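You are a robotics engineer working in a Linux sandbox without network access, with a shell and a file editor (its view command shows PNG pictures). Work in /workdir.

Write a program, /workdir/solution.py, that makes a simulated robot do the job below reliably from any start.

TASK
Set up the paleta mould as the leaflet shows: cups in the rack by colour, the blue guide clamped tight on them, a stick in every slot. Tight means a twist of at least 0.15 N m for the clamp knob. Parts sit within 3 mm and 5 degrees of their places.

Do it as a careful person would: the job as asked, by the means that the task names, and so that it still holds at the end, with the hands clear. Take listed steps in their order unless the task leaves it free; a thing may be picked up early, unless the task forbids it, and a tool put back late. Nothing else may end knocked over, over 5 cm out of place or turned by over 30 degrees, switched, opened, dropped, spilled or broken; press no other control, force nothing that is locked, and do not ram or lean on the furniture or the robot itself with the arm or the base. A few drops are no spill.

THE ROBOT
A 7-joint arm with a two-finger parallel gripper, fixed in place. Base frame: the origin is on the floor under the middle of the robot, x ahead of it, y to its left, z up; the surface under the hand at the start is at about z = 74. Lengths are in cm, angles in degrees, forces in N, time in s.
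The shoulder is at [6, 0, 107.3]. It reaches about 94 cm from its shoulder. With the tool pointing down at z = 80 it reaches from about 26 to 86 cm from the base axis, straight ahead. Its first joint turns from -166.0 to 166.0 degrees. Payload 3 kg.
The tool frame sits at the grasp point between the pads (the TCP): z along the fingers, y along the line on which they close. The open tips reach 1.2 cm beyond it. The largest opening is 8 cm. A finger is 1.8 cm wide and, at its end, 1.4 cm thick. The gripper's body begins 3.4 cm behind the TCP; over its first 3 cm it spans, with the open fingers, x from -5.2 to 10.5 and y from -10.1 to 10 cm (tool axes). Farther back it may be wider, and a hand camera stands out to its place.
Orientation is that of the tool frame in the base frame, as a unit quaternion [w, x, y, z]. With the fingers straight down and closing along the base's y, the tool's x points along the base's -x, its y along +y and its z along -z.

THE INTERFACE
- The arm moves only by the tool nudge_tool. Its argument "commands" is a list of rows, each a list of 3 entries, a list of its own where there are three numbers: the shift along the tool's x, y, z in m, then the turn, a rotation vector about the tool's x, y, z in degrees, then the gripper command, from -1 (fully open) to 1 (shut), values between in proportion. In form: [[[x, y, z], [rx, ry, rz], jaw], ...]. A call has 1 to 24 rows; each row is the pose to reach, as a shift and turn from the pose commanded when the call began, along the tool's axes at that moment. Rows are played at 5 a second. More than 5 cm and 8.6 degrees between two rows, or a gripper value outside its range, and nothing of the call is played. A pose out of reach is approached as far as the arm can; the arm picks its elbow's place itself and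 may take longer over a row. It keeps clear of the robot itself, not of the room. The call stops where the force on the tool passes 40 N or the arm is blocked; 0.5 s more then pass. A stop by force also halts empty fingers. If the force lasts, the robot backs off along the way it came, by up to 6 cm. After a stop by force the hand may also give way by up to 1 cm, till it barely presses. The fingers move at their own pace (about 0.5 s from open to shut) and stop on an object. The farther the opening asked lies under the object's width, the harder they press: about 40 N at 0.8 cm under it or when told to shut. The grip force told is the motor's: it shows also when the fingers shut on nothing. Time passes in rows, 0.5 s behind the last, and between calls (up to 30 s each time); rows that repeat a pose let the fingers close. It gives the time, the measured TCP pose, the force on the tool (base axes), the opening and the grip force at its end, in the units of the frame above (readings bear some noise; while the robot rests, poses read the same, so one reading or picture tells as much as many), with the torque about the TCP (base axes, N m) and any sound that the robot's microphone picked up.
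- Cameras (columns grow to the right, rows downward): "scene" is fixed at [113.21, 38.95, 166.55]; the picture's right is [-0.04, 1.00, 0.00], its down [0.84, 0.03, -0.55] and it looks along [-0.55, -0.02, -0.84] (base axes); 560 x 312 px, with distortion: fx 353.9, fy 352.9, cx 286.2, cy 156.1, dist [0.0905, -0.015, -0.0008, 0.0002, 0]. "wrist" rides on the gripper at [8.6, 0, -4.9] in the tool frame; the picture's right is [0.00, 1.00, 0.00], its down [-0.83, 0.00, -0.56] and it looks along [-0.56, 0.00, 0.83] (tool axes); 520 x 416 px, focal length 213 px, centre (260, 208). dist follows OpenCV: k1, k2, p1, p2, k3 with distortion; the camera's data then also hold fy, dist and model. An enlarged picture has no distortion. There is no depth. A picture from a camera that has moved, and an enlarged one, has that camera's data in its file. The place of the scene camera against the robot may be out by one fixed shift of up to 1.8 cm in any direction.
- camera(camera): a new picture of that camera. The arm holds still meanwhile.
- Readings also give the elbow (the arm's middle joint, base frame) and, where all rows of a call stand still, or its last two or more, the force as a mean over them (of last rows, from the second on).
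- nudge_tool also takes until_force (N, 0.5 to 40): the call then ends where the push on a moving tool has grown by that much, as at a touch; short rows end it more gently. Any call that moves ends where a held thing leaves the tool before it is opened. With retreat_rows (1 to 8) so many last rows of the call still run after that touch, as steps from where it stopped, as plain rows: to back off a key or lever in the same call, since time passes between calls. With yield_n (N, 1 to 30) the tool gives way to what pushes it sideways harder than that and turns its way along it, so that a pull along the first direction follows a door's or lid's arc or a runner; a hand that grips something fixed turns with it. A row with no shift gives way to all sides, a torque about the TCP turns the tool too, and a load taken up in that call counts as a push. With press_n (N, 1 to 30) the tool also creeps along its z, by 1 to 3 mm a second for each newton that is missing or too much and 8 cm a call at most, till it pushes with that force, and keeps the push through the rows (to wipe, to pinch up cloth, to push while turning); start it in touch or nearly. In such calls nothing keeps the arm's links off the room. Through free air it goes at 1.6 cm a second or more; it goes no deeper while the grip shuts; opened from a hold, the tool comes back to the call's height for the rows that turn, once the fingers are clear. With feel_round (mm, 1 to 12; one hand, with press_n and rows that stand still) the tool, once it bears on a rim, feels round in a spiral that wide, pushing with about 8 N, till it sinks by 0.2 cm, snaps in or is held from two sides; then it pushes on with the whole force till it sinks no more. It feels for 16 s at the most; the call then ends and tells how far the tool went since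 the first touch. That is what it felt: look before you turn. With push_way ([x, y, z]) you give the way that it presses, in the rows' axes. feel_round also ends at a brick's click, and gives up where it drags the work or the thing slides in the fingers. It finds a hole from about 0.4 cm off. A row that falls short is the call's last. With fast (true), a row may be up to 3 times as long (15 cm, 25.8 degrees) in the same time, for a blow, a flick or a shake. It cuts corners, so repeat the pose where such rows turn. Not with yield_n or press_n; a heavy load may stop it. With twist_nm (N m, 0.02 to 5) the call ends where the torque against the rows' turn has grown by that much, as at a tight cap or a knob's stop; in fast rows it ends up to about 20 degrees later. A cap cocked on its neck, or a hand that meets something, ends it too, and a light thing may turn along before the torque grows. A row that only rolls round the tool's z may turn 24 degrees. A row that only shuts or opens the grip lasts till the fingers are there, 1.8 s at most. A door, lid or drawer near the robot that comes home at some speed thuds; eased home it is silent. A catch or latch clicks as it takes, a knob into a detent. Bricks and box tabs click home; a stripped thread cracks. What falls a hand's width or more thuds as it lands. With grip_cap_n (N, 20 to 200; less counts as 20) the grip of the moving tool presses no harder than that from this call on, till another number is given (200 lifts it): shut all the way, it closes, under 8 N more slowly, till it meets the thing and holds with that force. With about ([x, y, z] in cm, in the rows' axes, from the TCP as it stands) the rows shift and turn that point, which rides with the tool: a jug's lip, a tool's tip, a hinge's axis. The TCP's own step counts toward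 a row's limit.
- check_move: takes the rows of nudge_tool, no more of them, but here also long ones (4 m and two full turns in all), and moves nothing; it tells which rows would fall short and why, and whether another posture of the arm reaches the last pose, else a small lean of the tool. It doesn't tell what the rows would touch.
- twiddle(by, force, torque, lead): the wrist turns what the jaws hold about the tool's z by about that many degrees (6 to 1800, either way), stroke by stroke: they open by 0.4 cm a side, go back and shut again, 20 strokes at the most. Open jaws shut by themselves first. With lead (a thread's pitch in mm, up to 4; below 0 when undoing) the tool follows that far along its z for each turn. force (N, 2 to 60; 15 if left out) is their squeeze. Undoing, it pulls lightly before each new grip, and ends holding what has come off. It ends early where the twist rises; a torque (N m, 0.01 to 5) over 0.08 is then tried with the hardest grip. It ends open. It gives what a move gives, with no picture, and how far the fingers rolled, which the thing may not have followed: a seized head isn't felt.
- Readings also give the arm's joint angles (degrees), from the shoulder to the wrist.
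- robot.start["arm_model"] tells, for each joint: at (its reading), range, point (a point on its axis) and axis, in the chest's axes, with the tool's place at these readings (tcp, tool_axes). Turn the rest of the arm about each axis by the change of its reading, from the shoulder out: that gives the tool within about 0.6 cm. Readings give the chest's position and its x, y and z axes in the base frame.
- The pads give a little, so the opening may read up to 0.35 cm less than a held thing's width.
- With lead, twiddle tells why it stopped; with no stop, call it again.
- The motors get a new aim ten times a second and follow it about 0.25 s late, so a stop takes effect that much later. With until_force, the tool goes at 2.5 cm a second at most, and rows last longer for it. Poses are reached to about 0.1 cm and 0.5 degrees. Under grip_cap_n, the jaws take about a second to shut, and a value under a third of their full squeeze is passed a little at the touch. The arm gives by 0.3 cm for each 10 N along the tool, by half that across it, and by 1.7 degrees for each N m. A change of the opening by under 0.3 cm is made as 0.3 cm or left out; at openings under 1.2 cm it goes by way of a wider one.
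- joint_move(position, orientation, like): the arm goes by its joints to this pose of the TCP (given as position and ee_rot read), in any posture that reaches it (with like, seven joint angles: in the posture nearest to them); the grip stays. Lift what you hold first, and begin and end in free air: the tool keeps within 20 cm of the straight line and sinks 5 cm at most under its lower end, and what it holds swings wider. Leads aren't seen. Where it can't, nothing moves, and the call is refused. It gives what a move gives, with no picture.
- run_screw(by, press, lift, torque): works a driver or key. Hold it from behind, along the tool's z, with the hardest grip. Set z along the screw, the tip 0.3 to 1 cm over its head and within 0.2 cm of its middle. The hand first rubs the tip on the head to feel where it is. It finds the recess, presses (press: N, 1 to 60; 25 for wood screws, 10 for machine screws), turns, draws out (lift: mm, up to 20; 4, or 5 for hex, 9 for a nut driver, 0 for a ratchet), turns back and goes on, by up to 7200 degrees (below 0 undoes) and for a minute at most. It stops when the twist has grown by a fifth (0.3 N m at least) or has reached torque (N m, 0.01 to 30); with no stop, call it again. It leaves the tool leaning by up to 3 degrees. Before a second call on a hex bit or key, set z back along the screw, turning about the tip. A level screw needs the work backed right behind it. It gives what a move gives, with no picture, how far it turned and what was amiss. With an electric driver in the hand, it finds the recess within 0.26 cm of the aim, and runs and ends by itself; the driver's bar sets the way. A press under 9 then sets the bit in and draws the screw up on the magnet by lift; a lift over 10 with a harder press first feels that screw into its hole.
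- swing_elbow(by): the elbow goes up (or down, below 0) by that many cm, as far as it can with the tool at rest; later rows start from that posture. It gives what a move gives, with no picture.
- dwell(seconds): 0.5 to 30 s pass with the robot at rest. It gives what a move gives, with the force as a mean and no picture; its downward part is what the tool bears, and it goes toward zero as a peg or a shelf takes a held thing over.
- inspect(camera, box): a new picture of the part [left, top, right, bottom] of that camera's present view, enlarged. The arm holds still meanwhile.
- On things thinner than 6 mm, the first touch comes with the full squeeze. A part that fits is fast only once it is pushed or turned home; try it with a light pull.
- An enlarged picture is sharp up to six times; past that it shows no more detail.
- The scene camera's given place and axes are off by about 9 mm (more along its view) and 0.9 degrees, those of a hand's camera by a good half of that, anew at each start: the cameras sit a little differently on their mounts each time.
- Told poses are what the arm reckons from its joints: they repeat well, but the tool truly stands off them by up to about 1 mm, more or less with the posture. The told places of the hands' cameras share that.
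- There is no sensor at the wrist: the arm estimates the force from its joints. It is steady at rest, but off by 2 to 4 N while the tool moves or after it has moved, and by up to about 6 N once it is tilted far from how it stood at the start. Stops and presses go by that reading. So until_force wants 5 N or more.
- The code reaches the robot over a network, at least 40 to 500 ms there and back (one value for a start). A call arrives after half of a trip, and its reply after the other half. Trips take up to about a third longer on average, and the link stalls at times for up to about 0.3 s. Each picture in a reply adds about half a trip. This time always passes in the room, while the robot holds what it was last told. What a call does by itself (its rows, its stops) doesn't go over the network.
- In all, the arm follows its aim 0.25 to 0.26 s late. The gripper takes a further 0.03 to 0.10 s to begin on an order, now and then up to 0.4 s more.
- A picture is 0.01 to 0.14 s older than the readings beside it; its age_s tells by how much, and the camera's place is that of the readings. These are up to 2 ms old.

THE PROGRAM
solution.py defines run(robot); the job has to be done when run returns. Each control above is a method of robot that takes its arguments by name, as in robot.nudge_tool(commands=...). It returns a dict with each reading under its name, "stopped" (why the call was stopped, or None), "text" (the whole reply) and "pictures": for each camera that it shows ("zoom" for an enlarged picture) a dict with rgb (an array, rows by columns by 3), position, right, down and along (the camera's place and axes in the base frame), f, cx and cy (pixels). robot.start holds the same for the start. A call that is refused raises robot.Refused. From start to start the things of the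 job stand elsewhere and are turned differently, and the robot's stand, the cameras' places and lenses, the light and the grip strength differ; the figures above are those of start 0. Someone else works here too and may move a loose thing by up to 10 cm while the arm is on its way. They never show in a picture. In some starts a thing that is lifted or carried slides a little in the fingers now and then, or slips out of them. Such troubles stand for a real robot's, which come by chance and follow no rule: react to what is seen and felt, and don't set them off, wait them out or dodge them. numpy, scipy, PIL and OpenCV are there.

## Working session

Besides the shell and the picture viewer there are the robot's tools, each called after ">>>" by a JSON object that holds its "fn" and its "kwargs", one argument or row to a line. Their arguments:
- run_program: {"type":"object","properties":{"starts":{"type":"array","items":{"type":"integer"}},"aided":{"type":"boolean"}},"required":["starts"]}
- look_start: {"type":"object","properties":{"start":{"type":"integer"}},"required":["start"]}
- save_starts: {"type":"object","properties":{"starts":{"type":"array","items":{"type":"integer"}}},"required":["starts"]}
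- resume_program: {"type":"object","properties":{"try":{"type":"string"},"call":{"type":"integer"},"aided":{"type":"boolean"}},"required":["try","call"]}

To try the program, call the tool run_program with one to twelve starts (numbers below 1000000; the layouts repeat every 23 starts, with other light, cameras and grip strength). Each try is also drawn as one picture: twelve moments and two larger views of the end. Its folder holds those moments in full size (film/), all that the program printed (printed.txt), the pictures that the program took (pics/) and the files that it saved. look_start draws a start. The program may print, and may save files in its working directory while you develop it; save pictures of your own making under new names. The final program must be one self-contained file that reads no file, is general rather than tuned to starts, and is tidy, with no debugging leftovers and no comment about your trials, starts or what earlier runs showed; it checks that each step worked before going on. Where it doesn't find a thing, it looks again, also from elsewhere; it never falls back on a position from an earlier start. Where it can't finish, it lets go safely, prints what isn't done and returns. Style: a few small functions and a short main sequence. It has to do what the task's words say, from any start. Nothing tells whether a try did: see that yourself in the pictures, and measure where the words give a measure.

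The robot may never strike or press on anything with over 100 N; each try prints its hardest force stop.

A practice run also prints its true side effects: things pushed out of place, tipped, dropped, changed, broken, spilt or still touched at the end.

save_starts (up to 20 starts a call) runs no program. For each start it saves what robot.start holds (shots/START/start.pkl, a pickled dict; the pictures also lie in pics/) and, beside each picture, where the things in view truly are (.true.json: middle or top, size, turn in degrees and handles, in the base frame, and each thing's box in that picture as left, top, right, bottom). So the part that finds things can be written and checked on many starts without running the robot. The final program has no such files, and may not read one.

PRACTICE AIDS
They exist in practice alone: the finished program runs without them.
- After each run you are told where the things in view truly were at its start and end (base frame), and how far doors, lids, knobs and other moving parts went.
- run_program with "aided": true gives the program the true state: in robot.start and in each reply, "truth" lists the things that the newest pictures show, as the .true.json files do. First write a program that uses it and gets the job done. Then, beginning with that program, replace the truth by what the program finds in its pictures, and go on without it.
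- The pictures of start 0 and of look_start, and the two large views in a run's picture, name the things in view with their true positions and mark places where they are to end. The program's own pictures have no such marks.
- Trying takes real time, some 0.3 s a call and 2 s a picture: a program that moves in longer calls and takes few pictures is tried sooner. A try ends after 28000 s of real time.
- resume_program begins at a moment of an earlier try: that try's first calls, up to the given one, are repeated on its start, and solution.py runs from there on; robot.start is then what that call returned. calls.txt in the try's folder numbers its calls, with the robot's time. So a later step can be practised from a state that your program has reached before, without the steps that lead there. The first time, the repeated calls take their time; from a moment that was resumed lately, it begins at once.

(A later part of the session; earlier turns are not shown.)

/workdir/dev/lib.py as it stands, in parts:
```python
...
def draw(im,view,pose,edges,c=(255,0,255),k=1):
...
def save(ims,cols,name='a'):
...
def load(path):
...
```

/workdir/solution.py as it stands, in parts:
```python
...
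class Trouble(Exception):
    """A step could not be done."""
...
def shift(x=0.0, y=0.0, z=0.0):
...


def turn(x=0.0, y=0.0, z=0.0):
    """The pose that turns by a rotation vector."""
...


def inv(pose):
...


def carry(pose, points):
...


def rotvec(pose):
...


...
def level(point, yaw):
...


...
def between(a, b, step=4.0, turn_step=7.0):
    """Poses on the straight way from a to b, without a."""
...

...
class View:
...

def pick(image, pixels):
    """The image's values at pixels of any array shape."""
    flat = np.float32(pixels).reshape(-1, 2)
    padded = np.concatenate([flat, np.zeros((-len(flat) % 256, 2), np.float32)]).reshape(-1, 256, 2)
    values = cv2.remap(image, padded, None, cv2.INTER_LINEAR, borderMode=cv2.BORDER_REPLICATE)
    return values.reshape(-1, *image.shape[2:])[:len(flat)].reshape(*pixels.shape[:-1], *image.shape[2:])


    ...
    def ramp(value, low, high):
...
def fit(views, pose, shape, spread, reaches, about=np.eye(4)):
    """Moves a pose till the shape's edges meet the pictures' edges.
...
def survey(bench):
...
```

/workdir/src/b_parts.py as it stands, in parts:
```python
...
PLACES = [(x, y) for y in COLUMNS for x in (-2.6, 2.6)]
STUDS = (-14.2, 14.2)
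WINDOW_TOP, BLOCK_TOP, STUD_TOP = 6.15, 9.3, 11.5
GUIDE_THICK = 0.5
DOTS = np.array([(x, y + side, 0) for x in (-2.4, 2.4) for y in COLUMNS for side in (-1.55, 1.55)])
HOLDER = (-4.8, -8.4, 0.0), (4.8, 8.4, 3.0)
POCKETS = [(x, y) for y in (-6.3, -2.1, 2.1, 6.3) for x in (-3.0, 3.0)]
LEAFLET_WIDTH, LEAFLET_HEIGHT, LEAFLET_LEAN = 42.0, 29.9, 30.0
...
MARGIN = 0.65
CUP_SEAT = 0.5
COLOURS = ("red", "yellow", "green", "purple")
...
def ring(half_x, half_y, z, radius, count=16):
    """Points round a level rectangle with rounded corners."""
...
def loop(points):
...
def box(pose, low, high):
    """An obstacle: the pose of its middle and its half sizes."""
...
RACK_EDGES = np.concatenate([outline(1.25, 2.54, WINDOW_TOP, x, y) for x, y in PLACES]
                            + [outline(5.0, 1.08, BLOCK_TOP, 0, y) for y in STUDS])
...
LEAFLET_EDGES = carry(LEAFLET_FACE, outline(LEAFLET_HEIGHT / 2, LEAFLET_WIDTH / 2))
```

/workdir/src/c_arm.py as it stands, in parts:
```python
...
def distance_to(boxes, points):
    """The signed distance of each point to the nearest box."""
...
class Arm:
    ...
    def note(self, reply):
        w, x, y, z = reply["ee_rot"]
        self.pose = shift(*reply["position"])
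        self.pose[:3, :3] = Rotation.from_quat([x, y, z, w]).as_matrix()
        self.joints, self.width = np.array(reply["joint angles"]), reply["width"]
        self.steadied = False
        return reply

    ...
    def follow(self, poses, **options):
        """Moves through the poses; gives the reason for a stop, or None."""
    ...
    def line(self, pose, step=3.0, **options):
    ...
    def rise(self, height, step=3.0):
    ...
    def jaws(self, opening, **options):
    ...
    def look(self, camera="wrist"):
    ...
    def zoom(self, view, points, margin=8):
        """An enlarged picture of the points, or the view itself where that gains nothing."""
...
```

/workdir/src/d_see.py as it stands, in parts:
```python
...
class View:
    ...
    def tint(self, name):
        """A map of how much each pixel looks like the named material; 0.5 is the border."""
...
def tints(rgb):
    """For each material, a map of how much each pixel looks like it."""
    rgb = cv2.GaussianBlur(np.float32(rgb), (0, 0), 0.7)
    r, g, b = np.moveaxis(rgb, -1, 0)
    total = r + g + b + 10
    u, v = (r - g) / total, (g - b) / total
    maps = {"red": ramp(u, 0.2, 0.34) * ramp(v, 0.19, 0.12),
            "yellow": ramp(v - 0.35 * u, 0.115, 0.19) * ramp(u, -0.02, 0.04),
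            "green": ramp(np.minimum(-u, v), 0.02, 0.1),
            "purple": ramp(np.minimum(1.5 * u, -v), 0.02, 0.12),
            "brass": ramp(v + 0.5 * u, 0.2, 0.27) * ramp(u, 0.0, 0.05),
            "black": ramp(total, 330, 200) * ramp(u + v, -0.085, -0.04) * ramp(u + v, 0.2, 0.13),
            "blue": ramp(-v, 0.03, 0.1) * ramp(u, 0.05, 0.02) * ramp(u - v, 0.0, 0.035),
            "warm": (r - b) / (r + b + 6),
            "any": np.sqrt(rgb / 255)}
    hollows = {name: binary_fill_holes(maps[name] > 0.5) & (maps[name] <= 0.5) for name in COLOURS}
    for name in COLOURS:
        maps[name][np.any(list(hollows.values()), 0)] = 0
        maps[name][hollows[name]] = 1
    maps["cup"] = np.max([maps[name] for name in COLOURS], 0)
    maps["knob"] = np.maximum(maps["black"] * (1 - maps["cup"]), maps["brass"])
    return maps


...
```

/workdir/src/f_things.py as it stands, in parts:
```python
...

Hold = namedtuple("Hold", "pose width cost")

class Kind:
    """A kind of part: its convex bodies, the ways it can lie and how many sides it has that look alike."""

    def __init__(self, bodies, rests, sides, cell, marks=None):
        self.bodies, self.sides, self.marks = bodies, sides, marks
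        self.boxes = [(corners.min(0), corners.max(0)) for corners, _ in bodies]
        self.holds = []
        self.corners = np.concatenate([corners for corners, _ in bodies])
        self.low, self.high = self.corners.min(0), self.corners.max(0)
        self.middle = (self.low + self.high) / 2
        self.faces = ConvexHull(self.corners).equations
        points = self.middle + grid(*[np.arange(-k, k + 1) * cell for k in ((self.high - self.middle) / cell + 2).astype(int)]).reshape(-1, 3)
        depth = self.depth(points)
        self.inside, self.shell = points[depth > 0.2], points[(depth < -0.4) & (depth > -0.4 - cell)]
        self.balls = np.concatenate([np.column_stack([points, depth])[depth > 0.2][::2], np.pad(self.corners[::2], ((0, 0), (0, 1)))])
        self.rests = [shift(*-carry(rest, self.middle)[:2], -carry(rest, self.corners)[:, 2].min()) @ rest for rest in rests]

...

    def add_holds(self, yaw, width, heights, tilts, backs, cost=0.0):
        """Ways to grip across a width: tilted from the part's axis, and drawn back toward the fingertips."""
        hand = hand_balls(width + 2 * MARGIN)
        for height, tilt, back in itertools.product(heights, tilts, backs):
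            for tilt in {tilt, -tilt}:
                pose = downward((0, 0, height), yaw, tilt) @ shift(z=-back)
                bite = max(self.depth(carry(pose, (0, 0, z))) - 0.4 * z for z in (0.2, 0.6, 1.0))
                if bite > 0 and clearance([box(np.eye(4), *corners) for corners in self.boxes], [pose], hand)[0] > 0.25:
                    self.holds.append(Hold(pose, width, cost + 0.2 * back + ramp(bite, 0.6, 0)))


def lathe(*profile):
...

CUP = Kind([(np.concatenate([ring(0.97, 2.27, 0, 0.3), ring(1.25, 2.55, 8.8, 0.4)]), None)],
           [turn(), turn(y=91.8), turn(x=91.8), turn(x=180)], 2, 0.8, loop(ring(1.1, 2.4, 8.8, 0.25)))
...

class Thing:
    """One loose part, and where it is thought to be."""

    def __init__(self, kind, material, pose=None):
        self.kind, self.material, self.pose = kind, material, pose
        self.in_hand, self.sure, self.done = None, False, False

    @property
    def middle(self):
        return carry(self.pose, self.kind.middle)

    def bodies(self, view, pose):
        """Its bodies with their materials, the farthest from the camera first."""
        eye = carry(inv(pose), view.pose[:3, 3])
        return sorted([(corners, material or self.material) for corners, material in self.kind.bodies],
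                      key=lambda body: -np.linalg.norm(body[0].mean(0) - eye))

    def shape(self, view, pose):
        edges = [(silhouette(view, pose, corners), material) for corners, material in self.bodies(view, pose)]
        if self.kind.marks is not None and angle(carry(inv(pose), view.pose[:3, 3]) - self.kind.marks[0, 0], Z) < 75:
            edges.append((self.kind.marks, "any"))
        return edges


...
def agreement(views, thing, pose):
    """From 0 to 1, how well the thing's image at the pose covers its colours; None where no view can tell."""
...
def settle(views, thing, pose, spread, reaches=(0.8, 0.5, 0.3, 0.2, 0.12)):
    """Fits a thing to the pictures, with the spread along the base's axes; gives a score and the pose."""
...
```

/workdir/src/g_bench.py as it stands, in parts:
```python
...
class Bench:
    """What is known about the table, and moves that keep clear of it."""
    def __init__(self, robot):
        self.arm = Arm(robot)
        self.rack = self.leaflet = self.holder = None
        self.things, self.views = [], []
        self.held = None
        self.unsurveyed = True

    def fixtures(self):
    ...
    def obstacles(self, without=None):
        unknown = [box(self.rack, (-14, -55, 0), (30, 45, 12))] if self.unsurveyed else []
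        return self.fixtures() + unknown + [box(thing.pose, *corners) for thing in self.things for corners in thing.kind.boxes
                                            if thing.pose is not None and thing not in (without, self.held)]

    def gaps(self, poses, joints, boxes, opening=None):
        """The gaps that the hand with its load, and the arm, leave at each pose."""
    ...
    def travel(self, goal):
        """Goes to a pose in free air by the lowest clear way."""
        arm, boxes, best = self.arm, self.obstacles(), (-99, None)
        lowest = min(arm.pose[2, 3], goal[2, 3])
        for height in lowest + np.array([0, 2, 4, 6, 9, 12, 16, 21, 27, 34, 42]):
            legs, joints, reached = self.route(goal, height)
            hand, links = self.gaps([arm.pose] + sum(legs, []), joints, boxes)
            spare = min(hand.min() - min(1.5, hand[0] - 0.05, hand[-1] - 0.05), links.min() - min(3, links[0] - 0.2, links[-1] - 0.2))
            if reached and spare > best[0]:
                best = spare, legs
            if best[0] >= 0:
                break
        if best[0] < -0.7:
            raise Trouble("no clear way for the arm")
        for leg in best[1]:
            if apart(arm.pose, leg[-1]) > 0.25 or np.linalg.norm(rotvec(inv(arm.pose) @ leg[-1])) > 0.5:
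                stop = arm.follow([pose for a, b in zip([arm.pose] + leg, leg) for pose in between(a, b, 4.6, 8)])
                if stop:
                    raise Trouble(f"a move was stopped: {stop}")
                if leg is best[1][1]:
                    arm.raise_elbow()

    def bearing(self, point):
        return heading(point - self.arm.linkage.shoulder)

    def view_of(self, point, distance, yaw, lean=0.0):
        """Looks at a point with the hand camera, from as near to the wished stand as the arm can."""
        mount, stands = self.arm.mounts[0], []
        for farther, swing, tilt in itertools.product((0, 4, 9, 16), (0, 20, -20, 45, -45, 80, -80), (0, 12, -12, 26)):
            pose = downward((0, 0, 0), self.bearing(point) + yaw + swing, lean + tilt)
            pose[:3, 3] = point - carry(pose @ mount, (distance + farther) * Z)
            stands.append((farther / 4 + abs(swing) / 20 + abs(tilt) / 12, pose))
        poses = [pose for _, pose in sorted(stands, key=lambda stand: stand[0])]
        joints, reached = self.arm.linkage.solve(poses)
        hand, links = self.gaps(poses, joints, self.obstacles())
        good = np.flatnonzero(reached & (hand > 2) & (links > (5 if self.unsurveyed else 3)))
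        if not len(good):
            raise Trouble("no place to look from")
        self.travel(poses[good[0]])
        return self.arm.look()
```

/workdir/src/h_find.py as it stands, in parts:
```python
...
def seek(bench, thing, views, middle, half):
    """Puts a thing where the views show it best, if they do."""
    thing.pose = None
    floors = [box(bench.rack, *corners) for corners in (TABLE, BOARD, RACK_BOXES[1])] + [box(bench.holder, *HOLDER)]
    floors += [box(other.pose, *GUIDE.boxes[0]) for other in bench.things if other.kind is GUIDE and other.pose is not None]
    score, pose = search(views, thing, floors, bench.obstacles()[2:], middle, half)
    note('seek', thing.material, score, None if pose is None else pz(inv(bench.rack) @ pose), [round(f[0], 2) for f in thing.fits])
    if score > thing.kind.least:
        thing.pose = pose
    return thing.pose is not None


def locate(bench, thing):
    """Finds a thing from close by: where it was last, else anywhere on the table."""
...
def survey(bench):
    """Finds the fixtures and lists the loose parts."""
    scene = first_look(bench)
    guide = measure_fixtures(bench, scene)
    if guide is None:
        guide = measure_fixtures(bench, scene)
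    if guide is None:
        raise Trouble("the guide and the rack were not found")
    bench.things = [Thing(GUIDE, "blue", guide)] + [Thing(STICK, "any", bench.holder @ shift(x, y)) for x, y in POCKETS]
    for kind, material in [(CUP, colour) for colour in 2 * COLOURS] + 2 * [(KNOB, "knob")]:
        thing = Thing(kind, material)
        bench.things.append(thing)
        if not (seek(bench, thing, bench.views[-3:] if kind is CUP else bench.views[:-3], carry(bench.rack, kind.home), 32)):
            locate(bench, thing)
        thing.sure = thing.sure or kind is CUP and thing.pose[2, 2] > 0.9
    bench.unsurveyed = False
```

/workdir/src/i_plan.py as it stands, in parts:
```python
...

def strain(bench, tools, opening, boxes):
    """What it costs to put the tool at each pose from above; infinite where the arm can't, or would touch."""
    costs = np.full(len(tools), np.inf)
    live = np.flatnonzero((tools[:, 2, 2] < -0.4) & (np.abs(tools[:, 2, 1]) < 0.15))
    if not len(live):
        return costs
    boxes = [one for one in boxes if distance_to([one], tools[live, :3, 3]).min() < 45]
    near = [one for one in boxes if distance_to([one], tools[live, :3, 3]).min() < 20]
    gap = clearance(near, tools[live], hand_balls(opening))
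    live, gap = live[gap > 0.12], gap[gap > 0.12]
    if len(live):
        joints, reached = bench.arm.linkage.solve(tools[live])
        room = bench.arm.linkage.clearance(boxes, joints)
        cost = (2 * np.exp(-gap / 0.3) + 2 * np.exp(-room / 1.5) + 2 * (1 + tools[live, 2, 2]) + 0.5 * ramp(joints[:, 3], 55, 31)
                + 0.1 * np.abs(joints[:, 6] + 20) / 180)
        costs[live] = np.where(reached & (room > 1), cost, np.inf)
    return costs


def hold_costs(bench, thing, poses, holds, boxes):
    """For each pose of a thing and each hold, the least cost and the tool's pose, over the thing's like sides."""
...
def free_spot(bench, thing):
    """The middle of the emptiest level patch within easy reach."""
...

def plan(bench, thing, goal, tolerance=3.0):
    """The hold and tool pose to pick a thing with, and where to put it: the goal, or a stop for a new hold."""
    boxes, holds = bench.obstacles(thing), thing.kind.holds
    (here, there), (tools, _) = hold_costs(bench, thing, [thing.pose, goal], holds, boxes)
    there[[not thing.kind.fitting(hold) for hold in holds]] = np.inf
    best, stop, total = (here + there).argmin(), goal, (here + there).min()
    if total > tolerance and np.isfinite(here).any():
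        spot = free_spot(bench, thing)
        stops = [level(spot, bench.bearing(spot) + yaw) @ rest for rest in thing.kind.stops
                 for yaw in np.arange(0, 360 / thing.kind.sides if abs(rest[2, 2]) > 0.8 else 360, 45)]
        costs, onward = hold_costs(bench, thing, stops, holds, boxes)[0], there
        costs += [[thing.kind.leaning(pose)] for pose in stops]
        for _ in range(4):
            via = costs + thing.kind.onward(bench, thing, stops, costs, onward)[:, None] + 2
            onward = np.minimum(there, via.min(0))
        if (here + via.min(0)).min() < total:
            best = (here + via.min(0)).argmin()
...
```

```bash
cd /workdir && python3 - <<'E'
s=open('src/i_plan.py').read()
s=s[:s.index('def plan(')]+'''def stops_for(bench, thing):
    """Poses in which a thing may be set down for a new hold; a knob has room to be turned over on the guide."""
    spots = [free_spot(bench, thing)]
    if thing.kind is KNOB:
        spots += [carry(bench.rack, (0, y, BLOCK_TOP + GUIDE_THICK)) for y in (-7.0, 7.0)]
    return [level(spot, bench.bearing(spot) + yaw) @ rest for spot in spots for rest in thing.kind.rests if rest[2, 2] > -0.5
            for yaw in np.arange(0, 360 / thing.kind.sides if rest[2, 2] > 0.5 else 360, 45)]


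def plan(bench, thing, goal, direct=False):
    """The cheapest first step toward the goal, or None where no hold reaches the thing."""
    boxes, holds = bench.obstacles(thing), thing.kind.holds
    (here, there), (tools, _) = hold_costs(bench, thing, [thing.pose, goal], holds, boxes)
    there[[not hold.final for hold in holds]] = np.inf
    stops, onward = [goal], there[None]
    if not direct and (here + there).min() > REGRIP_COST and np.isfinite(here).any():
        stops += stops_for(bench, thing)
        costs = hold_costs(bench, thing, stops[1:], holds, boxes)[0]
        for _ in range(4):
            onward = np.vstack([there, costs + (costs + onward.min(0)).min(1)[:, None] + REGRIP_COST])
    stop, hold = np.unravel_index((here + onward).argmin(), onward.shape)
    cost = here[hold] + onward[stop, hold]
    return Step(cost, holds[hold], tools[hold], stops[stop]) if np.isfinite(cost) else None


def aim(bench, thing, pose):
    """Of the like poses of the held thing, the one that the tool brings it to most easily."""
    poses = [pose @ turn(z=360 * k / thing.kind.sides) for k in range(thing.kind.sides)]
    costs = strain(bench, np.array(poses) @ inv(thing.in_hand), bench.arm.width + 2 * MARGIN, bench.obstacles())
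    if not np.isfinite(costs.min()):
        raise Trouble(f"the {thing.name} sits badly in the hand")
    return poses[costs.argmin()]
'''
s=s.replace('''def strain(''','''Step = namedtuple("Step", "cost hold tool stop")
REGRIP_COST = 2.5


def strain(''',1)
open('src/i_plan.py','w').write(s)
s=open('src/f_things.py').read()
s=s.replace('"pose width cost"','"pose width cost final"')
s=s.replace("def add_holds(self, yaw, width, heights, tilts, backs, cost=0.0):","def add_holds(self, yaw, width, heights, tilts, backs, cost=0.0, final=False):")
s=s.replace("ramp(bite, 0.6, 0)))","ramp(bite, 0.6, 0), final))")
s=s.replace("def __init__(self, bodies, rests, sides, cell, marks=None):\n        self.bodies, self.sides, self.marks = bodies, sides, marks","def __init__(self, name, bodies, rests, sides, cell, marks=None):\n        self.name, self.bodies, self.sides, self.marks = name, bodies, sides, marks")
a=s.index('CUP = Kind('); b=s.index('class Thing')
s=s[:a]+'''def prism(half_x, half_y, radius, *heights):
    return np.concatenate([ring(half_x, half_y, z, radius) for z in heights])


CUP = Kind("cup", [(np.concatenate([ring(0.97, 2.27, 0, 0.3), ring(1.25, 2.55, 8.8, 0.4)]), None)],
           [turn(), turn(y=91.8), turn(x=91.8), turn(x=180)], 2, 0.8, loop(ring(1.1, 2.4, 8.8, 0.25)))
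CUP.add_holds(90, 2.5, (7.8, 7.2), (0, 12, 24), (0, 0.6), final=True)
CUP.add_holds(90, 2.5, (7.8, 7.2), (35, 45, 55, 65), (0, 0.6))
CUP.add_holds(0, 5.1, (7.8, 7.2), (0, 12, 24, 35, 45, 55, 65), (0, 0.6), 0.2)
CUP.add_holds(90, 2.4, (2.0, 4.4, 6.5), (60, 75, 90, 105, 120, 135), (0.6, 1.5, 2.1), 0.2)
CUP.add_holds(0, 4.9, (2.0, 4.4, 6.5), (60, 75, 90, 105, 120, 135), (0.3, 0.7), 0.2)
KNOB = Kind("knob", [(lathe((1.3, 0.65), (1.42, 0.85), (1.42, 1.9), (1.25, 2.1)), "black"), (lathe((0.9, 0), (0.9, 0.65)), "brass")],
            [turn(), turn(y=90), turn(x=180)], 24, 0.5)
KNOB.add_holds(0, 2.9, (1.4,), (0,), (0.25,), final=True)
KNOB.add_holds(0, 2.9, (1.4,), (15, 28, 40, 48, 62, 75, 90, 105, 118, 132, 140, 152, 180), (0.25, 0.6, 1.0))
GUIDE = Kind("guide", [(prism(3.4, 15.3, 0.05, -GUIDE_THICK, 0), None), (prism(0.55, 2.0, 0.2, 0, 2.2), None)],
             [turn()], 2, 1.0, np.concatenate([loop(ring(0.375, 0.375, 0, 0.375, 8) + dot) for dot in DOTS]))
STICK = Kind("stick", [(carry(shift(z=5.7) @ turn(y=90), prism(5.7, 0.5, 0.5, -0.1, 0.1)), None)], [turn(), turn(y=90)], 2, 0.5)
CUP.least, KNOB.least, CUP.home, KNOB.home = 0.7, 0.55, (5, -33, 0), (15, 18, 0)


'''+s[b:]
s=s.replace("        self.in_hand, self.sure","        self.name = f\"{material} cup\" if kind is CUP else kind.name\n        self.in_hand, self.sure")
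open('src/f_things.py','w').write(s)
s=open('src/b_parts.py').read()
s=s.replace('POCKETS = ','HOLDER_PLACE, GUIDE_PLACE = (2.5, 29.7, 0.0), (14.0, 0.0, 2.0)\nPOCKETS = ',1)
open('src/b_parts.py','w').write(s)
s=open('src/g_bench.py').read()
s=s.replace("        self.held = None\n","        self.held = None\n        self.log = {}\n")
open('src/g_bench.py','w').write(s)
E
cat > src/j_handle.py <<'E'


# ---------------------------------------------------------------- picking up and setting down

def close_up(bench, thing, view=None):
    """An enlarged picture of a thing from where the hand is."""
    view = view or bench.arm.look()
    pose = bench.arm.pose @ thing.in_hand if thing is bench.held else thing.pose
    return bench.arm.zoom(view, carry(pose, thing.kind.corners), 22)


def check_round(bench, thing):
    """Looks at a thing and its neighbours once more; says whether all are where they were."""
    view = bench.arm.look()
    for other in bench.things:
        if other.kind in (CUP, KNOB) and not other.done and other is not thing and np.linalg.norm(other.middle - thing.middle) < 16:
            score = agreement([view], other, other.pose)
            if score is not None and score < 0.35 and not bench.hidden(view, other):
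                note('bystander', other.name, score)
                other.sure = False
    score, pose = settle([close_up(bench, thing, view)], thing, thing.pose, (0.7, 0.7, 0.03, 0, 0, 10))
    note('hover', thing.name, round(score, 2), pz(inv(thing.pose) @ pose))
    thing.sure = score > thing.kind.least
    if thing.sure:
        thing.pose = pose
    return thing.sure


def check_load(bench):
    """Measures how the held thing sits in the fingers."""
    arm, thing = bench.arm, bench.held
    view = close_up(bench, thing)
    best = (0.0, None)
    for slide, swing in ((0, 0), (0.9, 0), (0, 12), (0, -12), (1.8, 0), (0, 28), (0, -28)):
        guess = shift(z=-slide) @ arm.pose @ turn(y=swing) @ thing.in_hand
        pose, share = fit([view], guess, thing.shape, (0.5, 0.05, 0.5, 1, 6, 1), (0.8, 0.5, 0.3, 0.15, 0.1), inv(guess) @ arm.pose)
        best = max(best, (agreement([view], thing, pose) or 0.0, pose), key=lambda found: found[0])
        if best[0] > thing.kind.least + 0.2:
            break
    bench.log.setdefault('loads', []).append(view)
    if best[0] < thing.kind.least:
        raise Trouble(f"the {thing.name} is not in the hand")
    note('load', thing.name, round(best[0], 2), round(share, 2), pz(inv(thing.in_hand) @ inv(arm.pose) @ best[1]), arm.width)
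    thing.in_hand = inv(arm.pose) @ best[1]


def height_over(bench, thing, tool):
    """How far the tool has to rise for its fingertips to be well over the thing."""
    return max(carry(thing.pose, thing.kind.corners)[:, 2].max() - tool[2, 3], 0) + 3.5


def pick(bench, thing, step):
    arm, hold = bench.arm, inv(thing.pose) @ step.tool
    arm.jaws(step.hold.width + 2 * MARGIN)
    bench.travel(shift(z=height_over(bench, thing, step.tool)) @ step.tool)
    if not check_round(bench, thing):
        raise Trouble(f"the {thing.name} has moved")
    tool = thing.pose @ hold
    arm.line(shift(z=arm.pose[2, 3] - tool[2, 3] - 1) @ tool)
    if arm.line(tool, 1.0, until_force=12):
        raise Trouble(f"the fingers met something at the {thing.name}")
    arm.jaws(0, grip_cap_n=20)
    note('grip', arm.width, pz(inv(tool) @ arm.pose))
    if abs(arm.width - step.hold.width) > 0.8:
        raise Trouble(f"the {thing.name} was missed")
    bench.held, thing.in_hand, thing.sure = thing, hold_centred(inv(arm.pose) @ thing.pose, inv(hold)), False
    arm.rise(3, 1.0)
    check_load(bench)


def hold_centred(found, planned):
    return planned


def bring_over(bench, pose, height):
    """Carries the held thing to a height over the pose and measures the hold there; gives the like pose it chose."""
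    thing = bench.held
    pose = aim(bench, thing, pose)
    bench.travel(shift(z=height) @ pose @ inv(thing.in_hand))
    check_load(bench)
    return pose


def lower(bench, pose, force=9):
    """Lowers the held thing straight onto a pose; gives how far short it ended."""
    arm, tool = bench.arm, pose @ inv(bench.held.in_hand)
    start = shift(z=max(arm.pose[2, 3] - tool[2, 3] - 0.3, 0.5)) @ tool
    arm.line(start)
    way = between(start, shift(z=0.5) @ tool, 0.5) + between(shift(z=0.5) @ tool, shift(z=-0.12) @ tool, 0.11)
    stop = arm.follow(way + way[-1:], until_force=force)
    note('lower', stop, pz(inv(tool) @ arm.pose), arm.force)
    return arm.pose[2, 3] - tool[2, 3]


def let_go(bench):
    arm, thing = bench.arm, bench.held
    thing.pose, bench.held = arm.pose @ thing.in_hand, None
    arm.jaws(arm.width + 2 * MARGIN + 0.1)
    arm.rise(height_over(bench, thing, arm.pose), 2.0)


def set_down(bench, pose):
    thing = bench.held
    pose = bring_over(bench, pose, 3)
    lower(bench, pose)
    let_go(bench)
    score, thing.pose = settle([close_up(bench, thing)], thing, pose, (0.7, 0.7, 0.03, 0, 0, 10))
    note('down', round(score, 2), pz(inv(pose) @ thing.pose))
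    thing.sure = thing.kind is CUP and score > 0.85


def seat_cup(bench, goal):
    cup = bench.held
    goal = bring_over(bench, goal, 10)
    short = lower(bench, goal)
    let_go(bench)
    score, cup.pose = settle([close_up(bench, cup)], cup, goal, (0.3, 0.3, 0.3, 1, 1, 3))
    note('seated', short, round(score, 2), pz(inv(goal) @ cup.pose))
    cup.pose, cup.done = goal, True


def install(bench, thing, goal, seat):
    """Brings a thing to its goal, with as many new holds and new tries as that takes."""
    for _ in range(6):
        if not thing.sure:
            locate(bench, thing)
        step = plan(bench, thing, goal)
        if step is None:
            raise Trouble(f"the {thing.name} is out of reach")
        note('plan', thing.name, round(step.cost, 2), pz(inv(bench.rack) @ thing.pose), 'hold', pz(step.hold.pose), step.hold.width, 'stop', pz(inv(bench.rack) @ step.stop))
        pick(bench, thing, step)
        if step.stop is goal:
            return seat(bench, goal)
        set_down(bench, step.stop)


def fill_rack(bench):
    """Puts in the cups, the easiest first."""
    places = [(COLOURS[i // 2], bench.rack @ shift(x, y, CUP_SEAT)) for i, (x, y) in enumerate(PLACES)]
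    while places:
        pairs = [(cup, i) for cup in bench.things for i, (colour, _) in enumerate(places) if cup.material == colour and not cup.done]
        steps = [plan(bench, cup, places[i][1], direct=True) for cup, i in pairs]
        cup, i = pairs[np.argmin([step.cost if step else 99 for step in steps])]
        install(bench, cup, places.pop(i)[1], seat_cup)
E
python3 - <<'E'
import re
s=open('/workdir/src/j_handle.py').read()
s=s.replace("def pick(","def pick_up(").replace("        pick(bench","        pick_up(bench")
open('/workdir/src/j_handle.py','w').write(s)
s=open('/workdir/src/c_arm.py').read()
s=s.replace('''        self.steadied = False
''','''        self.force, self.steadied = np.array(reply["force"]), False
''')
open('/workdir/src/c_arm.py','w').write(s)
s=open('/workdir/src/g_bench.py').read()
s=s.replace('''    def bearing(''','''    def hidden(self, view, thing):
        """Whether something else stands between the camera and a thing."""
        return distance_to(self.obstacles(thing), np.linspace(view.pose[:3, 3], thing.middle, 60)).min() < 0.7

    def bearing(''')
open('/workdir/src/g_bench.py','w').write(s)
E
cat > dev/dbg.py <<'E'


def pz(P): return np.r_[P[:3,3],rotvec(P)].round(2)
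OUT = []
def note(*a):
    if OUT:
        print('[%d]' % OUT[1].n, *[round(float(x), 2) if isinstance(x, (float, np.floating)) else x for x in a], file=OUT[0], flush=True)

class Counted:
    def __init__(self, robot): self.r, self.n = robot, 0
    def __getattr__(self, k):
        f = getattr(self.r, k)
        if not callable(f) or k == 'Refused': return f
        def g(**kw):
            self.n += 1
            return f(**kw)
        return g

def dump(bench):
    import pickle
    arm = bench.arm
    strip = lambda v: {k: x for k, x in v.__dict__.items() if k not in ('arm', 'tints')}
    L = {k: [strip(v) for v in x] if isinstance(x, list) and x and isinstance(x[0], View) else x for k, x in bench.log.items()}
    pickle.dump(dict(L, skew=arm.skew, gain=arm.gain, mounts=arm.mounts, rack=bench.rack, leaflet=bench.leaflet, holder=bench.holder,
                     things=[(t.kind.name, t.material, t.pose, t.done) for t in bench.things]), open('log.pkl', 'wb'))

def debug_run(robot, job):
    import traceback, time
    np.set_printoptions(suppress=True, linewidth=200, precision=2)
    robot = Counted(robot)
    OUT[:] = [open('out.txt', 'w'), robot]
    bench = Bench(robot)
    try:
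        job(bench)
        note('END cpu', time.process_time())
    except Exception as e:
        note(traceback.format_exc())
        print('EXC', repr(e)[:150])
    finally:
        dump(bench)
E
cat > dev/t4.py <<'E'

def job(bench):
    survey(bench)
    note('rack', pz(bench.rack), 'guide', pz(bench.log['guide']), bench.log['share'], pz(bench.arm.skew['wrist']))
    fill_rack(bench)

def run(robot):
    debug_run(robot, job)
E
cat > dev/mk <<'E'
#!/bin/sh
cd /workdir && cat src/[a-y]_*.py dev/dbg.py dev/$1.py > solution.py && python3 -c "import solution"
E
chmod +x dev/mk; dev/mk t4; sed -i "s/^def pz.*/&\ndef note(*a): print(*a)/" dev/lib.py
```

```text
(no output)
```

>>> {"fn": "run_program", "kwargs": {
  "starts": [1]
}}

```text
start 1: the program ran to its end; ended at 108 s after 66 calls; force stops 0; side effects: none; picture: runs/010_start1/film.png
truly, at the start (base frame, cm): red paleta cup middle [60.7, -22.5, 79.6], turned -31.0 degrees; paleta stick middle [62.3, 27.5, 80.9], turned 90.0 degrees; red paleta cup middle [73.0, -34.9, 79.6], turned -136.0 degrees; paleta stick middle [56.3, 27.5, 80.9], turned 90.0 degrees; yellow paleta cup middle [49.6, -17.8, 79.6], turned -135.0 degrees; paleta stick middle [62.3, 31.7, 80.9], turned 90.0 degrees; yellow paleta cup middle [67.9, -17.8, 79.6], turned 161.0 degrees; paleta stick middle [56.3, 31.7, 80.9], turned 90.0 degrees; green paleta cup middle [74.1, -22.7, 79.6], turned 99.0 degrees; paleta stick middle [62.3, 35.9, 80.9], turned 90.0 degrees; green paleta cup middle [54.6, -29.5, 79.6], turned -178.0 degrees; paleta stick middle [56.3, 35.9, 80.9], turned 90.0 degrees; purple paleta cup middle [60.5, -15.5, 79.6], turned 90.0 degrees; paleta stick middle [62.3, 40.1, 80.9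], turned 90.0 degrees; purple paleta cup middle [60.4, -32.4, 79.6], turned 90.0 degrees; paleta stick middle [56.3, 40.1, 80.9], turned 90.0 degrees
truly, at the end (base frame, cm): red paleta cup middle [60.7, -22.5, 79.6], turned -31.0 degrees; paleta stick middle [62.3, 27.5, 80.9], turned 90.0 degrees; red paleta cup middle [73.0, -34.9, 79.6], turned -136.0 degrees; paleta stick middle [56.3, 27.5, 80.9], turned 90.0 degrees; yellow paleta cup middle [49.6, -17.8, 79.6], turned -135.0 degrees; paleta stick middle [62.3, 31.7, 80.9], turned 90.0 degrees; yellow paleta cup middle [67.9, -17.8, 79.6], turned 161.0 degrees; paleta stick middle [56.3, 31.7, 80.9], turned 90.0 degrees; green paleta cup middle [74.1, -22.7, 79.6], turned 99.0 degrees; paleta stick middle [62.3, 35.9, 80.9], turned 90.0 degrees; green paleta cup middle [54.6, -29.5, 79.6], turned -178.0 degrees; paleta stick middle [56.3, 35.9, 80.9], turned 90.0 degrees; purple paleta cup middle [60.5, -15.5, 79.6], turned 90.0 degrees; paleta stick middle [62.3, 40.1, 80.9], turned 90.0 degrees; purple paleta cup middle [60.4, -32.4, 79.6], turned 90.0 degrees; paleta stick middle [56.3, 40.1, 80.9], turned 90.0 degrees
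EXC Trouble('a yellow cup was not found')
```

```bash
cd /workdir && cat runs/010_start1/out.txt; cut -c1-200 runs/010_start1/calls.txt | head -20
```

```text
[31] seek red 0.78 [  22.61  -44.52    0.34 -105.21   39.43  101.96] [np.float64(0.68), np.float64(0.56), np.float64(0.71), np.float64(0.72), np.float64(0.56), np.float64(0.71), np.float64(0.66), np.float64(0.56), np.float64(0.67), np.float64(0.66), np.float64(0.62), np.float64(0.78)]
[31] seek yellow 0.55 [  9.33 -20.75   1.52 -18.31  90.46  17.75] [np.float64(0.47), np.float64(0.43), np.float64(0.44), np.float64(0.46), np.float64(0.48), np.float64(0.47), np.float64(0.55), np.float64(0.31), np.float64(0.5), np.float64(0.38), np.float64(0.47), np.float64(0.38), np.float64(0.41), np.float64(0.51)]
[47] seek yellow 0.6 [ -6.89 -19.36   8.8  176.63  34.66   0.  ] [np.float64(0.43), np.float64(0.49), np.float64(0.6), np.float64(0.45), np.float64(0.45), np.float64(0.43), np.float64(0.51), np.float64(0.45), np.float64(0.36), np.float64(0.43), np.float64(0.52), np.float64(0.37), np.float64(0.51), np.float64(0.38)]
[66] seek yellow 0.44 [ 13.25 -25.38  -0.     0.     0.    14.17] [np.float64(0.41), np.float64(0.42), np.float64(0.42), np.float64(0.41), np.float64(0.41), np.float64(0.41), np.float64(0.4), np.float64(0.4), np.float64(0.4), np.float64(0.4), np.float64(0.43), np.float64(0.43), np.float64(0.44), np.float64(0.37)]
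[66] Traceback (most recent call last):
  File "solution.py", line 1243, in debug_run
    job(bench)
    ~~~^^^^^^^
  File "solution.py", line 1252, in job
    survey(bench)
    ~~~~~~^^^^^^^
  File "solution.py", line 980, in survey
    locate(bench, thing)
    ~~~~~~^^^^^^^^^^^^^^
  File "solution.py", line 964, in locate
    raise Trouble(f"a {thing.name} was not found")
<run_path>.Trouble: a yellow cup was not found

1 1.2 s nudge_tool
2 1.3 s camera
3 6.3 s nudge_tool
4 6.4 s camera
5 6.7 s inspect
6 9.6 s nudge_tool
7 9.7 s camera
8 10.0 s inspect
9 10.1 s inspect
10 15.2 s nudge_tool
11 15.3 s camera
12 15.6 s inspect
13 15.8 s inspect
14 18.7 s nudge_tool
15 18.8 s camera
16 19.0 s inspect
17 19.2 s inspect
18 21.7 s nudge_tool
19 22.5 s nudge_tool
20 22.6 s camera
```

```bash
cd /workdir && cat > dev/o4.py <<'E'
exec(open('/workdir/dev/lib.py').read())
L=load(sys.argv[1]+'/log.pkl'); rack=L['rack']
print(L['gain'],pz(L['skew']['wrist']),pz(L['guide']),pz(rack),L['share'])
C=dict(red=(255,0,0),yellow=(255,220,0),green=(0,200,0),purple=(200,0,255),black=(0,200,255),blue=(0,0,255))
ims=[]
for v in eval(sys.argv[2]):
    im=np.uint8(np.clip(v.rgb*L['gain'][v.camera],0,255)); draw(im,v,rack,RACK_EDGES); draw(im,v,L['leaflet'],LEAFLET_EDGES)
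    T=np.uint8(np.clip(sum(v.tint(k)[...,None]*np.array(c) for k,c in C.items()),0,255))
    ims+=[im,T]
save(ims,4)
E
python3 dev/o4.py runs/010_start1 "L['wide'][-3:]+L['wide'][:1]"
```

```text
{'wrist': array([1.  , 0.93, 0.85]), 'scene': array([0.84, 0.8 , 0.75])} [-0.16 -0.44 -0.45  0.18  0.21 -0.61] [70.92  3.89 77.12  0.    0.   -0.02] [56.93  3.9  75.12  0.    0.   -0.04] 0.8840794
```

View /workdir/v/a.png

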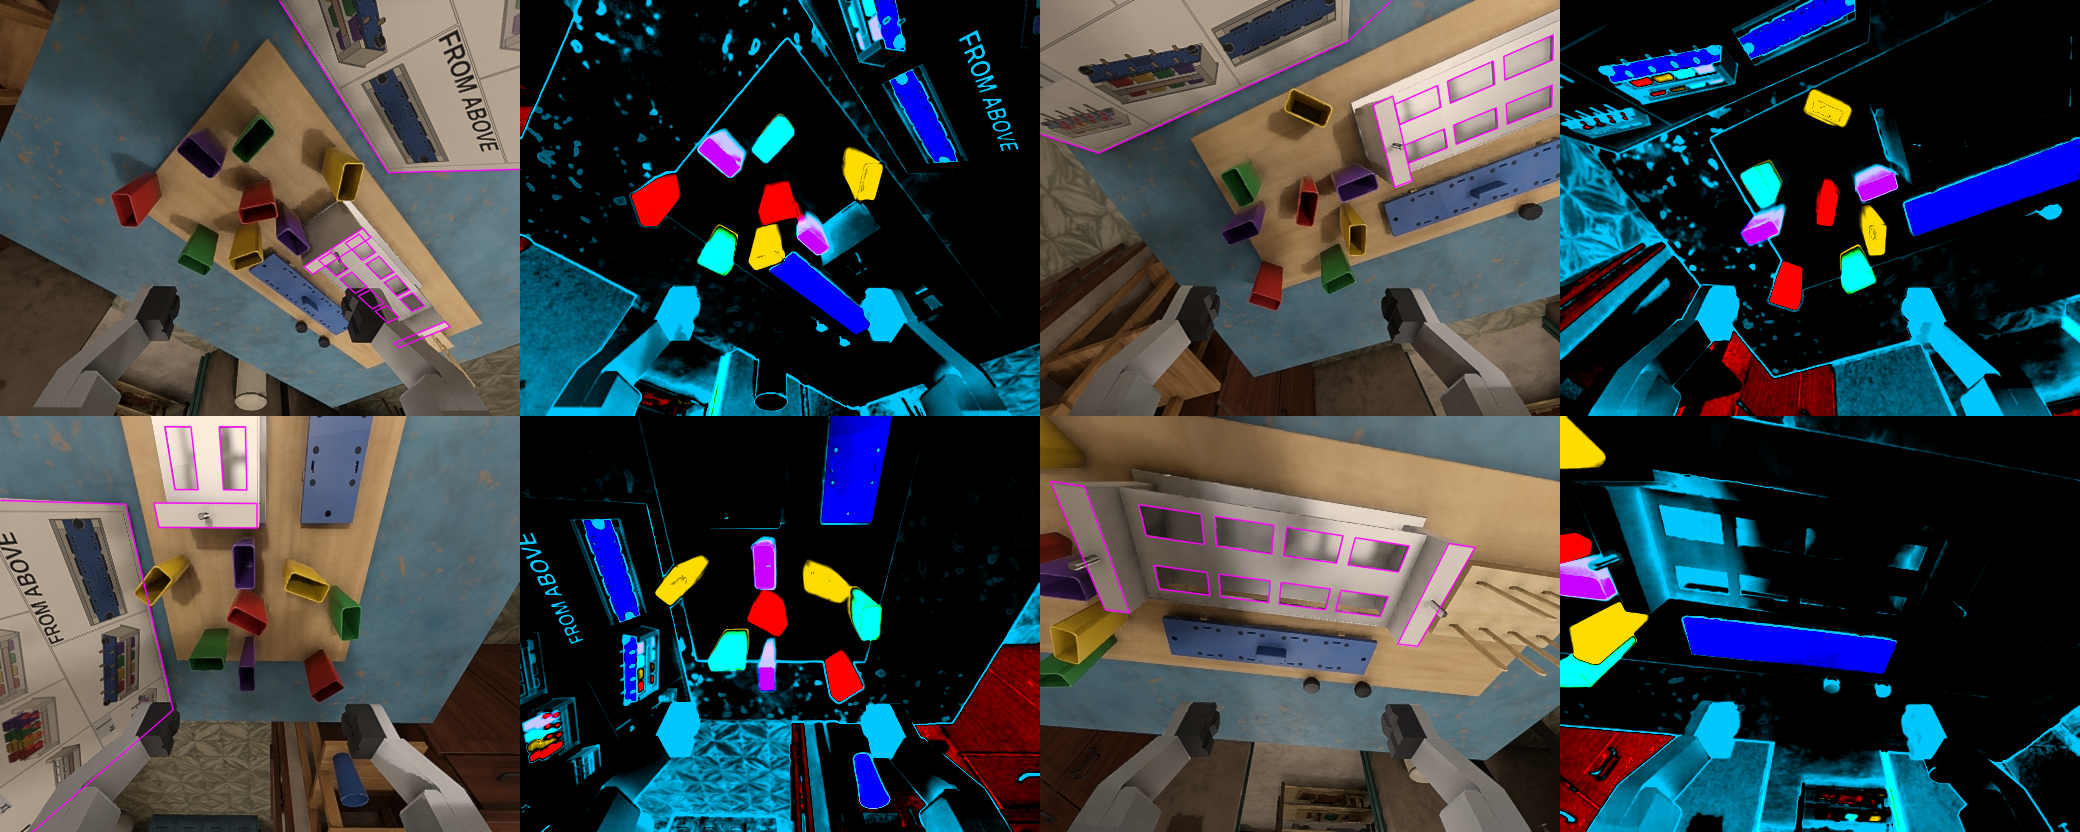

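```bash
cd /workdir && python3 - <<'E'
s=open('src/g_bench.py').read()
s=s.replace('''        unknown = [box(self.rack, (-14, -55, 0), (30, 45, 12))] if self.unsurveyed else []
        return self.fixtures() + unknown + [box(thing.pose, *corners) for thing in self.things for corners in thing.kind.boxes
                                            if thing.pose is not None and thing not in (without, self.held)]
''','''        return self.fixtures() + [box(thing.pose, *corners) for thing in self.things for corners in thing.kind.boxes
                                  if thing.pose is not None and thing not in (without, self.held)]

    def keep_outs(self):
        """The obstacles, and while a part is unaccounted for, all the room in which it could be."""
        lost = not self.things or any(thing.pose is None for thing in self.things)
        return self.obstacles() + [box(self.rack, (-14, -55, 0), (30, 45, 11.5))] * lost
''')
s=s.replace("        self.unsurveyed = True\n","")
s=s.replace("self.arm, self.obstacles(), (-99","self.arm, self.keep_outs(), (-99")
s=s.replace("self.gaps(poses, joints, self.obstacles())","self.gaps(poses, joints, self.keep_outs())").replace("(5 if self.unsurveyed else 3)","4")
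open('src/g_bench.py','w').write(s)
s=open('src/h_find.py').read()
a=s.index('    for kind, material in [(CUP')
s=s[:a]+'''    loose = [Thing(CUP, colour) for colour in 2 * COLOURS] + [Thing(KNOB, "knob") for _ in STUDS]
    bench.things += loose
    for thing in loose:
        seek(bench, thing, bench.views[-3:] if thing.kind is CUP else bench.views[:-3], carry(bench.rack, thing.kind.home), 32)
        thing.sure = thing.kind is CUP and thing.pose is not None and thing.pose[2, 2] > 0.9
    for thing in loose:
        if thing.pose is None:
            locate(bench, thing)
'''
s=s.replace(", [round(f[0], 2) for f in thing.fits])",", np.array([f[0] for f in thing.fits]))")
open('src/h_find.py','w').write(s)
s=open('src/d_see.py').read()
s=s.replace('''    maps["knob"] = np.maximum(maps["black"] * (1 - maps["cup"]), maps["brass"])''','''    maps["black"] *= 1 - maps["cup"]
    maps["knob"] = np.maximum(maps["black"], maps["brass"])''')
open('src/d_see.py','w').write(s)
E
dev/mk t4
```

```text
(no output)
```

>>> {"fn": "run_program", "kwargs": {
  "starts": [1]
}}

```text
start 1: the program ran to its end; ended at 285 s after 209 calls; force stops 0; side effects: none; picture: runs/011_start1/film.png
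truly, at the start (base frame, cm): red paleta cup middle [60.7, -22.5, 79.6], turned -31.0 degrees; paleta stick middle [62.3, 27.5, 80.9], turned 90.0 degrees; red paleta cup middle [73.0, -34.9, 79.6], turned -136.0 degrees; paleta stick middle [56.3, 27.5, 80.9], turned 90.0 degrees; yellow paleta cup middle [49.6, -17.8, 79.6], turned -135.0 degrees; paleta stick middle [62.3, 31.7, 80.9], turned 90.0 degrees; yellow paleta cup middle [67.9, -17.8, 79.6], turned 161.0 degrees; paleta stick middle [56.3, 31.7, 80.9], turned 90.0 degrees; green paleta cup middle [74.1, -22.7, 79.6], turned 99.0 degrees; paleta stick middle [62.3, 35.9, 80.9], turned 90.0 degrees; green paleta cup middle [54.6, -29.5, 79.6], turned -178.0 degrees; paleta stick middle [56.3, 35.9, 80.9], turned 90.0 degrees; purple paleta cup middle [60.5, -15.5, 79.6], turned 90.0 degrees; paleta stick middle [62.3, 40.1, 80.9], turned 90.0 degrees; purple paleta cup middle [60.4, -32.4, 79.6], turned 90.0 degrees; paleta stick middle [56.3, 40.1, 80.9], turned 90.0 degrees
truly, at the end (base frame, cm): red paleta cup middle [54.5, -5.3, 80.1], turned 90.0 degrees; paleta stick middle [62.3, 27.5, 80.9], turned 90.0 degrees; red paleta cup middle [31.2, -2.3, 75.1], turned 127.0 degrees; paleta stick middle [56.3, 27.5, 80.9], turned 90.0 degrees; yellow paleta cup middle [54.2, 1.7, 84.5], turned -93.0 degrees; paleta stick middle [62.3, 31.7, 80.9], turned 90.0 degrees; yellow paleta cup middle [56.6, 2.2, 83.8], turned -92.0 degrees; paleta stick middle [56.3, 31.7, 80.9], turned 90.0 degrees; green paleta cup middle [66.2, 9.1, 78.0], turned -85.0 degrees; paleta stick middle [62.3, 35.9, 80.9], turned 90.0 degrees; green paleta cup middle [54.5, 7.1, 80.2], turned -90.0 degrees; paleta stick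 middle [56.3, 35.9, 80.9], turned 90.0 degrees; purple paleta cup middle [59.6, 13.3, 80.1], turned -91.0 degrees; paleta stick middle [62.3, 40.1, 80.9], turned 90.0 degrees; purple paleta cup middle [54.5, 13.2, 80.1], turned -90.0 degrees; paleta stick middle [56.3, 40.1, 80.9], turned 90.0 degrees
```

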